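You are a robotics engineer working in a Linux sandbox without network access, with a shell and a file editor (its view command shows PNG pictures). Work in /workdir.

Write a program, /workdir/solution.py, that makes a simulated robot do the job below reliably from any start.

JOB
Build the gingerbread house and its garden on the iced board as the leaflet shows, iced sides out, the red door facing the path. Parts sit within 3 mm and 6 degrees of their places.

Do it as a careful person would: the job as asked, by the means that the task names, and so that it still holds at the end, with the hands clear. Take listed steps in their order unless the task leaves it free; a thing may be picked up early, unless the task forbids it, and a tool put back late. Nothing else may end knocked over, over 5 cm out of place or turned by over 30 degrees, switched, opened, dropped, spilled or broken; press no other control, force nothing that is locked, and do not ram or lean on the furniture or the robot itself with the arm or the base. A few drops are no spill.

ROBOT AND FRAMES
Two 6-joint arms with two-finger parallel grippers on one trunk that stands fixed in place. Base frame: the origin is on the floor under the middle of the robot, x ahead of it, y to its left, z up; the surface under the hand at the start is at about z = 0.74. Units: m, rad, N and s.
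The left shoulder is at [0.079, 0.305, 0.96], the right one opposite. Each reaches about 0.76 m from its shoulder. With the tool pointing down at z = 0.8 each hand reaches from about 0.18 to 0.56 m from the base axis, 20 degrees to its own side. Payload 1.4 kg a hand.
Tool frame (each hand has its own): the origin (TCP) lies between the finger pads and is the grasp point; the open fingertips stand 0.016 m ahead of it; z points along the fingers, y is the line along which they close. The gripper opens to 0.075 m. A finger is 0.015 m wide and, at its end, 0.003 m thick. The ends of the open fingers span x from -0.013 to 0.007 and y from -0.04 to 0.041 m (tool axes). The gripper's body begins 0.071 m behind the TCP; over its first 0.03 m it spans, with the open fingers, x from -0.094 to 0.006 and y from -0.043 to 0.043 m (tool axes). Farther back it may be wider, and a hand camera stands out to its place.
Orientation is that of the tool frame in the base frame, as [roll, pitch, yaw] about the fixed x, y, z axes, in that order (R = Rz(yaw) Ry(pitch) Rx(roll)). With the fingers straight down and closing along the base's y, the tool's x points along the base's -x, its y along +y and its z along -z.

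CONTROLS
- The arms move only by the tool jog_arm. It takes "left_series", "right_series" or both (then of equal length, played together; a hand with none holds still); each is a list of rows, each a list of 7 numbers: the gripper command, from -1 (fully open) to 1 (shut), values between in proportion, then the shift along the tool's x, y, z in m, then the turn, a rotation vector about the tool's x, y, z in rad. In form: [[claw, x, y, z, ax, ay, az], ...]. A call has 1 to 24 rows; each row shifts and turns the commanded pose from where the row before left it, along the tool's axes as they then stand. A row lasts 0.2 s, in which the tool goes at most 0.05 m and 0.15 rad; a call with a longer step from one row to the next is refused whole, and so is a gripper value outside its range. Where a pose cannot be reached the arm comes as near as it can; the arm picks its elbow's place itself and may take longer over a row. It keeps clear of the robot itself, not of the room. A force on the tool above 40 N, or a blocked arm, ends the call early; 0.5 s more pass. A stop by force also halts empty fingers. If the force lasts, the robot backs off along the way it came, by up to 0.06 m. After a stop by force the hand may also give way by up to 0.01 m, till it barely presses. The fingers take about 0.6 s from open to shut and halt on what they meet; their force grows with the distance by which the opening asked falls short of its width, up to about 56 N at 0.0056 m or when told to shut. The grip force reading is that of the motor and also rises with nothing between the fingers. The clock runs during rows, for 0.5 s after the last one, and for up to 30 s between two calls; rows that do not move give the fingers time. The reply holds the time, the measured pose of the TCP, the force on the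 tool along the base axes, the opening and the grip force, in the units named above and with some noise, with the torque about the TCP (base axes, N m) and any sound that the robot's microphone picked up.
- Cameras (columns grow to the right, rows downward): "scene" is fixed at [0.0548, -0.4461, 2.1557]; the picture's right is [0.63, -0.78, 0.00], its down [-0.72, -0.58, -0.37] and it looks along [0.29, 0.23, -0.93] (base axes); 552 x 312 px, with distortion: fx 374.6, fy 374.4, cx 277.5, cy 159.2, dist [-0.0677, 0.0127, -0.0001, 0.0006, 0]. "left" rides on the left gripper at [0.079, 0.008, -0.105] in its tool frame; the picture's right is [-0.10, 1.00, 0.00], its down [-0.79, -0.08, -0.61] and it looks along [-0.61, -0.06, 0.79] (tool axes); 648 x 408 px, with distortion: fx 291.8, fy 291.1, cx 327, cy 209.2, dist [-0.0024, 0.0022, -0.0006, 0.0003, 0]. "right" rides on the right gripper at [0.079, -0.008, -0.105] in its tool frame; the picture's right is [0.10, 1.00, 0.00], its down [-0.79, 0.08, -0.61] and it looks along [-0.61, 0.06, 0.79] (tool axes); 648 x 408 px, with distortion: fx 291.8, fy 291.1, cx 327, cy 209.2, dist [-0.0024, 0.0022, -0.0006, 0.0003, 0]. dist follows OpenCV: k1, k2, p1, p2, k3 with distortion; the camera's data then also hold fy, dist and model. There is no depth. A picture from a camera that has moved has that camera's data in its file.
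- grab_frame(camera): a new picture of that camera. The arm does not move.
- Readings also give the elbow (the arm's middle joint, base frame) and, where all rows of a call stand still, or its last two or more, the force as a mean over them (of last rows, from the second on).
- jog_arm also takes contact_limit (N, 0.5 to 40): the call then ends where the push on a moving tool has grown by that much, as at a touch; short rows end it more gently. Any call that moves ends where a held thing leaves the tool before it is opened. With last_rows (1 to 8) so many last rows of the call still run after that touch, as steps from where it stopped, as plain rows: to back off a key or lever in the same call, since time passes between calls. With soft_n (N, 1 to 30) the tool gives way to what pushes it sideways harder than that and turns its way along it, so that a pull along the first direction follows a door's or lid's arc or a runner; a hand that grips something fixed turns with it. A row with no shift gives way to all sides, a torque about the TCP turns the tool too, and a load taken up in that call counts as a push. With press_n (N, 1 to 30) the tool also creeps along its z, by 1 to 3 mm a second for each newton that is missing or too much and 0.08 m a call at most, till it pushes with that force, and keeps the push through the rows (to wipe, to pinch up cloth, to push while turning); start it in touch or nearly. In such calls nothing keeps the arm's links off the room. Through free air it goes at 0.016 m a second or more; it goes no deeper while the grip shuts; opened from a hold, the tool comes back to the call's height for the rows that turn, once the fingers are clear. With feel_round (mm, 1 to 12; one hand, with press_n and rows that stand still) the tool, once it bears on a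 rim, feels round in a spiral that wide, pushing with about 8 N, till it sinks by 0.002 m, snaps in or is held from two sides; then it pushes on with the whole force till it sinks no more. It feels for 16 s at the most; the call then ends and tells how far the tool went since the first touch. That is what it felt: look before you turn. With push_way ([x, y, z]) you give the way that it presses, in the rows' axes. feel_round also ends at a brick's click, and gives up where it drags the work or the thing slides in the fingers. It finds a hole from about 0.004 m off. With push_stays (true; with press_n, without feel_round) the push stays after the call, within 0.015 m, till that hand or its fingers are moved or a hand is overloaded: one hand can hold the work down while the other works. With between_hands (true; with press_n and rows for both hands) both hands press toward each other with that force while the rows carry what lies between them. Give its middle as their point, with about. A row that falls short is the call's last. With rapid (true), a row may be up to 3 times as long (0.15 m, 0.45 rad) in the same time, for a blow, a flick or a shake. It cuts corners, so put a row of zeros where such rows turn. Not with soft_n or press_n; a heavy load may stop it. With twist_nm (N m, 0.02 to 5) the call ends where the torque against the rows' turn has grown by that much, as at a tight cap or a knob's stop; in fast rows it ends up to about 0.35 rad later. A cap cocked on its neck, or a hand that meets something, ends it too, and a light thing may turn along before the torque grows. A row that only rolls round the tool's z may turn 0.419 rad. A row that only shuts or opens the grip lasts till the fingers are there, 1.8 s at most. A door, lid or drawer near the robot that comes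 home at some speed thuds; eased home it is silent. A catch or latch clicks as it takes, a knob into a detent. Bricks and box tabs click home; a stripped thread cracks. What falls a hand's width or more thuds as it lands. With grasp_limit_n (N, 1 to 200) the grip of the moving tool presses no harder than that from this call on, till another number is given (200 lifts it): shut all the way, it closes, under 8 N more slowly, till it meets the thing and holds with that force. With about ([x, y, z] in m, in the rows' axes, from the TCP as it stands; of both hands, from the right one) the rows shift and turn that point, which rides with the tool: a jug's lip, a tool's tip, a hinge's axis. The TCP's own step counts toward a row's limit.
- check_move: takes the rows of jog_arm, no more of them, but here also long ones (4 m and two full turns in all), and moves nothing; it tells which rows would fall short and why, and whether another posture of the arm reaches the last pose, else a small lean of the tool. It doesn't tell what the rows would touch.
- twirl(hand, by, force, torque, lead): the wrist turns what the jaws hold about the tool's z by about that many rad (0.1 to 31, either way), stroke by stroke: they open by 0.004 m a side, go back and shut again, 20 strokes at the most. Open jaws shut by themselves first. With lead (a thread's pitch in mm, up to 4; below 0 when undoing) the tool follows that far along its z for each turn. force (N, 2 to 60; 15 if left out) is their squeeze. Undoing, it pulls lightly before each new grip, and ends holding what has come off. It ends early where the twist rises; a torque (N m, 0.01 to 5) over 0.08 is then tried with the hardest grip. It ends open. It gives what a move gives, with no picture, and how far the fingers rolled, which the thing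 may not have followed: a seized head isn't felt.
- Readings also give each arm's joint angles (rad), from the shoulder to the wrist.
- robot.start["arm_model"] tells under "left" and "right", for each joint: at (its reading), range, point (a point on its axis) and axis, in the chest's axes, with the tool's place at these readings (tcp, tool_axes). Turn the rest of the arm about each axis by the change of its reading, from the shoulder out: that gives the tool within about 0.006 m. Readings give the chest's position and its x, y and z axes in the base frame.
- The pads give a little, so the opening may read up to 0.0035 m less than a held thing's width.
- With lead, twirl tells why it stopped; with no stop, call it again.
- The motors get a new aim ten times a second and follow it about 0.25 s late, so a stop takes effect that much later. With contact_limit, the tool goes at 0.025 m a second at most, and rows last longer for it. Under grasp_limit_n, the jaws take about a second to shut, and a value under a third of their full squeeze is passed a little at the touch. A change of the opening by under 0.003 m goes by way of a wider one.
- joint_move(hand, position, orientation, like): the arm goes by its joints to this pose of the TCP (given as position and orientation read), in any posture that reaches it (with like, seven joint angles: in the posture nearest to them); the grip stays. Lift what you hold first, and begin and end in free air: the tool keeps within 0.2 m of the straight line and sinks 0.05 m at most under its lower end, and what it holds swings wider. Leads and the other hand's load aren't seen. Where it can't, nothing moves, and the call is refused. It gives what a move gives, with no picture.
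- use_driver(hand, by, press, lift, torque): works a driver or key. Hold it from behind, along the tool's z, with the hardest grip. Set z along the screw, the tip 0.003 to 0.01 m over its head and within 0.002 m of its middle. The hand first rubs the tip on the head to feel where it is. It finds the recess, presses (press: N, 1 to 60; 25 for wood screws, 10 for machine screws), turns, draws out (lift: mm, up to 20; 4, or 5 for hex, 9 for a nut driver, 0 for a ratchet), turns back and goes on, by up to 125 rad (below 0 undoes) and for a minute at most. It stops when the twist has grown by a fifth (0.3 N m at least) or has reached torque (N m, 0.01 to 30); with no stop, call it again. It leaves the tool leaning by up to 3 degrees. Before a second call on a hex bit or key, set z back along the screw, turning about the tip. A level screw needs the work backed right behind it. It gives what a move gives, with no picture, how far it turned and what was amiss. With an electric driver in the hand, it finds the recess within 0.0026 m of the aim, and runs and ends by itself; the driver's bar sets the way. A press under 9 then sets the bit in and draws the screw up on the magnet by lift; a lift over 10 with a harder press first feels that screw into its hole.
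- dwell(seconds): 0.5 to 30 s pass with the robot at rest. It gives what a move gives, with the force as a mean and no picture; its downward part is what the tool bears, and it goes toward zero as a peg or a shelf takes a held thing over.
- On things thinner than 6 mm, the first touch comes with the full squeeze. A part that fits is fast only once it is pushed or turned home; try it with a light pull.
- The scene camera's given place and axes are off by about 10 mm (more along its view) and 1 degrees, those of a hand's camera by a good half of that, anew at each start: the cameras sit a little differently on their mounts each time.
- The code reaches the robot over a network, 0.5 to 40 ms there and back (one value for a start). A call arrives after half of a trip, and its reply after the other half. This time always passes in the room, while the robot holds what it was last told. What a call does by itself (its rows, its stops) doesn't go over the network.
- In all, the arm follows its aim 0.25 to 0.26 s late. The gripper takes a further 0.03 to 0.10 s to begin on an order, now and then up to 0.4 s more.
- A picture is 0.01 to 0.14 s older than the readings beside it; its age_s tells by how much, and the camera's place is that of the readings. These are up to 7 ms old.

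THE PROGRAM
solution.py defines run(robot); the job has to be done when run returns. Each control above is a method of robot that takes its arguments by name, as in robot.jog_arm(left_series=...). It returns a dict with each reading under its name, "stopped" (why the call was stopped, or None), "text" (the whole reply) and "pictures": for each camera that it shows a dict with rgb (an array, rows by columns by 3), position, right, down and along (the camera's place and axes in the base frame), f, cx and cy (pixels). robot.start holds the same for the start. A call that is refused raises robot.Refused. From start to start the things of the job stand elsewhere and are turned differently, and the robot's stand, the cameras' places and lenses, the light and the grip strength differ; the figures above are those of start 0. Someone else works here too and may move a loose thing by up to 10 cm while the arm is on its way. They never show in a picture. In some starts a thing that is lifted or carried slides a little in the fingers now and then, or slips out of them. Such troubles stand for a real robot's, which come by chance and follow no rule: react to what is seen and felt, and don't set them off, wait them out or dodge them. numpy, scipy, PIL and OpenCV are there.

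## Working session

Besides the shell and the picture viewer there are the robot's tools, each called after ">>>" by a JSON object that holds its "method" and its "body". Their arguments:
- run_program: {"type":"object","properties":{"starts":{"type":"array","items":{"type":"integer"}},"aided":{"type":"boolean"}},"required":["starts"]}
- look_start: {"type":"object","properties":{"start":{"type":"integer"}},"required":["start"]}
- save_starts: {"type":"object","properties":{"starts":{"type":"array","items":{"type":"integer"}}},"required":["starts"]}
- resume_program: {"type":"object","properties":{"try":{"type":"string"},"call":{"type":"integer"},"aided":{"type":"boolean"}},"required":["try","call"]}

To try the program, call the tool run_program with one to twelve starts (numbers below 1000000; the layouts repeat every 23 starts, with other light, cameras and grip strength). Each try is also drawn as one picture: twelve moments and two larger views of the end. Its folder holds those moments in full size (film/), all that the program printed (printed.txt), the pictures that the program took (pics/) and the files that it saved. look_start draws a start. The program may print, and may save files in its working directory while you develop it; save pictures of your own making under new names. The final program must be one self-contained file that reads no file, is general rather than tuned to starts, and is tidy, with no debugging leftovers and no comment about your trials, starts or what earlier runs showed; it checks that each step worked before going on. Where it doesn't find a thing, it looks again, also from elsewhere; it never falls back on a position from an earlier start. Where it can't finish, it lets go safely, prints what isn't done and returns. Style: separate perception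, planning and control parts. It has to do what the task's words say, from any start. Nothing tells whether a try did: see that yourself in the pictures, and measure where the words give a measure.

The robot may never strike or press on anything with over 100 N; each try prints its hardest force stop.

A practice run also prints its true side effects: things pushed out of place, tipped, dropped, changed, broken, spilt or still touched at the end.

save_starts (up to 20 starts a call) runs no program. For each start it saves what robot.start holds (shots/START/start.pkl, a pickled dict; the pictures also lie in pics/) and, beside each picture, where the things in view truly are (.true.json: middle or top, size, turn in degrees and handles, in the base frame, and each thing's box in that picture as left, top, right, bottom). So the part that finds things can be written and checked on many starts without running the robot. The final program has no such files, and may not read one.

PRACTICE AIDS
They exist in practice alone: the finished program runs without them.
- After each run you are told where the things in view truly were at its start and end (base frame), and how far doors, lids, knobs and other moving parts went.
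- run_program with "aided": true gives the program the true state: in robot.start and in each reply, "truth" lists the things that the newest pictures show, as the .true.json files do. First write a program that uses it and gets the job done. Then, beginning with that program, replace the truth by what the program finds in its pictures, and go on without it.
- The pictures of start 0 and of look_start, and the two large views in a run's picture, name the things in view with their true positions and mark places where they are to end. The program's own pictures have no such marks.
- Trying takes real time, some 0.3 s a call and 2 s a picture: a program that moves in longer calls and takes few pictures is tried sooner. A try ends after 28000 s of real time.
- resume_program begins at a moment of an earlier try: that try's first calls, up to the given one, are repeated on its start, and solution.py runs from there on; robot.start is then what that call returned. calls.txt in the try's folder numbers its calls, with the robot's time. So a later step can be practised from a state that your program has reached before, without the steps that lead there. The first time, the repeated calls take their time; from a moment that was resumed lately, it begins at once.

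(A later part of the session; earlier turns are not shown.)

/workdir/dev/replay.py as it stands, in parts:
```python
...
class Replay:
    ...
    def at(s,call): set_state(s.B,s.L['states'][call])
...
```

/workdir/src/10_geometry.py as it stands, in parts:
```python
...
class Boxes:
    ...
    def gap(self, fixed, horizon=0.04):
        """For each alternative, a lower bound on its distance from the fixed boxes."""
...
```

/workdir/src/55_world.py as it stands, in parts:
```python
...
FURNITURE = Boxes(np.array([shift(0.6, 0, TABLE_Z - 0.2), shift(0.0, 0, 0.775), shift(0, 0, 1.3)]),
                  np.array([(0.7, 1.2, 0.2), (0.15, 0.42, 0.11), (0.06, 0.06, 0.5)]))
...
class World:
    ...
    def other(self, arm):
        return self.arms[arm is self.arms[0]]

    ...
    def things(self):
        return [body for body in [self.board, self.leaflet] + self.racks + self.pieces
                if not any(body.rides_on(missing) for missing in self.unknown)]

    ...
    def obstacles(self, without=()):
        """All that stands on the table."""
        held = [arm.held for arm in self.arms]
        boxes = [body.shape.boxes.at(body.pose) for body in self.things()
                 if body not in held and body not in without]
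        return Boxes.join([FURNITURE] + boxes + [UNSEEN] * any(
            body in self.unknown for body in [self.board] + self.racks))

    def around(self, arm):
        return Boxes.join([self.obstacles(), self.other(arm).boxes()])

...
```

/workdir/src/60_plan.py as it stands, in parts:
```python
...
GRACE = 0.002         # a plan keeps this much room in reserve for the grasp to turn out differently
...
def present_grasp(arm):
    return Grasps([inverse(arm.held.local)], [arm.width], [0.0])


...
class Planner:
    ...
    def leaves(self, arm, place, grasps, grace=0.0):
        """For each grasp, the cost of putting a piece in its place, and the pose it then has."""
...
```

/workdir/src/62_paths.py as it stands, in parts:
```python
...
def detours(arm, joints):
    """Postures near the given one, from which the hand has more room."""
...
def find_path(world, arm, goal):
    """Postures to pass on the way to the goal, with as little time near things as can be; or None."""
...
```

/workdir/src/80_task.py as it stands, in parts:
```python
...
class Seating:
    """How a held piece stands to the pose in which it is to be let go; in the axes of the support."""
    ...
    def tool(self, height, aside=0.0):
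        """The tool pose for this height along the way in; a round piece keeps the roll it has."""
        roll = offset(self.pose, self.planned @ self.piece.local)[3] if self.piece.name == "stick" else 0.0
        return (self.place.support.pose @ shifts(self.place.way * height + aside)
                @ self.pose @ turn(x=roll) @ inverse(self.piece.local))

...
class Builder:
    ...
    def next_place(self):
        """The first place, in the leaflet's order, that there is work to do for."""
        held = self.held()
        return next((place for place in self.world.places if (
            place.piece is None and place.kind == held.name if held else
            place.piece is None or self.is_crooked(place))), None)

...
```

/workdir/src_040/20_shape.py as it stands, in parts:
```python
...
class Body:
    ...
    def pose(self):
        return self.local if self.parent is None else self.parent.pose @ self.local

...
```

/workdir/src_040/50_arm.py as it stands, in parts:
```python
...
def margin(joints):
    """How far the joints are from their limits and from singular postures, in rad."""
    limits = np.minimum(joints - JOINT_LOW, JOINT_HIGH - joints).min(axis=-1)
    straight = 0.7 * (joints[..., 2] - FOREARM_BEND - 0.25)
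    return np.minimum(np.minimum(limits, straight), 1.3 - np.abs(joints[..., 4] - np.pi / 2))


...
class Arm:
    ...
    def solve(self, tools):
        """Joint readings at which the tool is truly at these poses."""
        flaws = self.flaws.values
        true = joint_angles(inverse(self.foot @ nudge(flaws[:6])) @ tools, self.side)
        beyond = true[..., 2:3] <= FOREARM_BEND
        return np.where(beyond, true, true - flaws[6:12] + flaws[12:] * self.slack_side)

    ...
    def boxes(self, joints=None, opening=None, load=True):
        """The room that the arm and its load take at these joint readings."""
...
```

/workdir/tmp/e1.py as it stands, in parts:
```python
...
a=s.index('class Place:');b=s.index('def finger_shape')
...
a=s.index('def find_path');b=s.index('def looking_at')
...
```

View /workdir/start0/pics/000_scene.png

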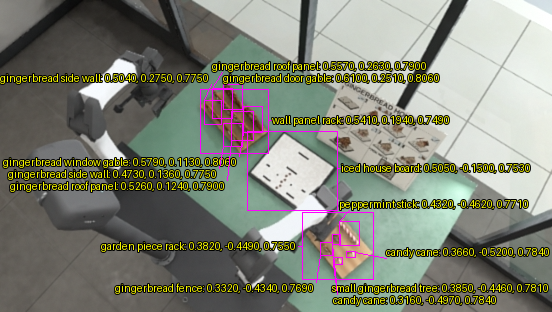

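```bash
cd /workdir; cat > tmp/q1.py <<'E'
exec(open('/workdir/dev/replay.py').read())
R=Replay(sys.argv[1]);R.at(int(sys.argv[2]));W=R.W;B=R.B
arm=next(a for a in W.arms if a.held);place=B.next_place();print(place.name,W.board.pose[:3,3],arm.joints,arm.tool.pose[:3,3])
costs,poses=B.planner.leaves(arm,place,present_grasp(arm),GRACE);S=Seating(arm,place,poses[0])
hov=np.array([S.tool(place.depth+g) for g in (0.04,0.03,0.02,0.012)]);H=arm.solve(hov);print(H,margin(H),arm.boxes(H).gap(W.obstacles()))
goal=H[0];obs=W.around(arm)
def who(q):
    b=arm.boxes(q);return min([(round(float(b.gap(t.shape.boxes.at(t.pose)))*1e3),t.name) for t in W.things() if t is not arm.held]+[(round(float(b.gap(FURNITURE))*1e3),'furn'),(round(float(b.gap(W.other(arm).boxes()))*1e3),'other')])
print('other',W.other(arm).joints)
for nm,e in (('start',arm.joints),('goal',goal)):
    print(nm,who(e))
    for d in detours(arm,e): print('  ',d,[who(q) for q in np.linspace(e,d,5)[1:]])
print(find_path(W,arm,goal))
print([who(q) for q in np.linspace(arm.joints,goal,15)])
E
python3 tmp/q1.py 041_start44 490
```

```text
left tree [ 0.497 -0.051  0.765] [ 0.038  0.823  1.213  0.897  1.381 -0.944] [ 0.536 -0.288  0.835]
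[[ 0.735  1.037  0.671  1.184  1.408 -0.786]
 [ 0.735  1.031  0.723  1.138  1.408 -0.786]
 [ 0.735  1.029  0.767  1.097  1.408 -0.786]
 [ 0.735  1.029  0.798  1.065  1.408 -0.786]] [0.127 0.163 0.194 0.215] [0.002 0.002 0.002 0.008]
other [-0.252 -0.311  1.505  1.449  1.566 -0.249]
start (11, 'garden rack')
   [ 0.038  0.793  1.105  1.035  1.381 -0.945] [(20, 'garden rack'), (23, 'furn'), (23, 'furn'), (23, 'furn')]
   [ 0.019  0.77   1.15   1.017  1.379 -0.964] [(20, 'garden rack'), (23, 'furn'), (23, 'furn'), (23, 'furn')]
   [ 0.037  0.795  0.903  1.235  1.381 -0.945] [(23, 'furn'), (23, 'furn'), (23, 'furn'), (23, 'furn')]
   [-0.005  0.733  1.022  1.188  1.375 -0.988] [(23, 'furn'), (23, 'furn'), (23, 'furn'), (23, 'furn')]
   [ 0.037  0.645  1.276  1.013  1.381 -0.945] [(23, 'furn'), (23, 'furn'), (23, 'furn'), (23, 'furn')]
   [ 0.037  0.462  1.281  1.19   1.381 -0.945] [(23, 'furn'), (23, 'furn'), (24, 'furn'), (25, 'furn')]
   [ 0.038  0.37   1.693  0.871  1.381 -0.945] [(23, 'furn'), (14, 'fence'), (25, 'furn'), (27, 'furn')]
   [ 0.004  0.808  0.688  1.446  1.377 -0.979] [(23, 'furn'), (23, 'furn'), (23, 'furn'), (23, 'furn')]
goal (2, 'cane')
   [ 0.72   1.04   0.509  1.346  1.405 -0.802] [(2, 'cane'), (7, 'cane'), (13, 'cane'), (16, 'roof')]
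   [ 0.735  0.862  0.755  1.274  1.408 -0.786] [(3, 'cane'), (12, 'cane'), (22, 'cane'), (23, 'furn')]
   [ 0.736  0.71   0.736  1.445  1.408 -0.785] [(15, 'cane'), (23, 'furn'), (23, 'furn'), (23, 'furn')]
   [ 0.737  0.5    1.357  1.035  1.408 -0.784] [(7, 'cane'), (18, 'cane'), (23, 'furn'), (25, 'furn')]
[array([ 0.037,  0.462,  1.281,  1.19 ,  1.381, -0.945]), array([ 0.735, -0.3  ,  1.5  ,  1.45 ,  1.571, -0.786]), array([ 0.72 ,  1.04 ,  0.509,  1.346,  1.405, -0.802]), array([ 0.735,  1.037,  0.671,  1.184,  1.408, -0.786])]
[(11, 'garden rack'), (13, 'garden rack'), (16, 'garden rack'), (19, 'fence'), (14, 'board'), (17, 'board'), (3, 'roof'), (-14, 'roof'), (-22, 'wall'), (-14, 'roof'), (-21, 'roof'), (-17, 'roof'), (-14, 'roof'), (1, 'roof'), (2, 'cane')]
```

```bash
cd /workdir; ls tmp | head -80; ls *.png *.md *.txt 2>/dev/null; ls runs | head -20 | tr '\n' ' '
```

```text
all.txt
b.png
bb.py
c.png
c1.py
c2.py
c3.py
c4.py
c5.py
c6.py
c7.py
c7_039_start2.pkl
c7_039_start21.pkl
c8.py
d1.py
e1.py
e2.py
e3.py
fix.pkl
found.pkl
found_all.pkl
g1.py
g2.py
g3.py
h1.py
k1.py
k10.py
k11.py
k2.py
k3.py
k4.py
k5.py
k6.py
k7.py
k8.py
k8a.txt
k8b.txt
k9.py
lp.pkl
m1.py
mont.py
q1.py
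r1.py
r2.py
r3.py
rp.pkl
s1.py
s2.py
t.py
t10.py
t2.py
t3.py
t4.py
t5.py
t6.py
t7.py
t8.py
t9.py
thin.txt
w1.py
w2.py
w3.py
002_start1 004_start2 005_start2 006_start2 007_start2 007_start25 008_start2 009_start2 010_start2 011_start2 012_start2 013_start2 014_start2 015_start2 016_start2 017_start2 018_start2 019_start2 020_start2 021_start2 
```

```bash
cd /workdir; ls runs/002_start1/pics runs/004_start2/pics | head -40; ls shots | tr '\n' ' '; ls shots/2/pics; cat dev/ex1.py | head -30
```

```text
runs/002_start1/pics:
000_scene.png
0 1 10 11 12 13 14 15 16 17 18 19 2 20 21 22 3 4 5 6 7 8 9 000_left.json
000_left.png
000_left.true.json
000_right.json
000_right.png
000_right.true.json
000_scene.json
000_scene.png
000_scene.true.json
np.set_printoptions(precision=4,suppress=True,linewidth=170)
def run(robot):
    st=robot.start
    print([k for k in st], dir(robot))
    log=[]
    S={'r':st}
    cmd={h:pose(st,h) for h in ('left','right')}
    def go(h,G,g=-1):
        rows=rows_between(cmd[h],G,g)
        while rows:
            r=robot.jog_arm(**{h+'_series':rows[:24]});rows=rows[24:]
        cmd[h]=G;S['r']=r
        P=pose(r,h)
        print(h,'t',r['time'],'err',(P[:3,3]-G[:3,3])*1000,np.degrees(logR(P[:3,:3]@G[:3,:3].T)),r['stopped'],list(r['pictures']), r[h+'_force'])
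        return r
    def snap(h):
        r=robot.grab_frame(camera=h);log.append(r);return r
    r=go('right',T_of(Ry(-0.5)@DOWN,[0.45,-0.35,1.0]))
    print(r['text'])
    for y in (-0.45,-0.35,-0.25,-0.18):
        for x,z,p in ((0.66,0.84,40),(0.67,0.92,50),(0.66,1.0,55),(0.63,1.07,55)):
            go('right',T_of(Ry(-np.radians(p))@DOWN,[x,y,z]))
            r=snap('right')
    print(r['text']);print(r.get('truth'))
    pickle.dump(log,open('log.pkl','wb'))ls: cannot access 'runs/004_start2/pics': No such file or directory
```

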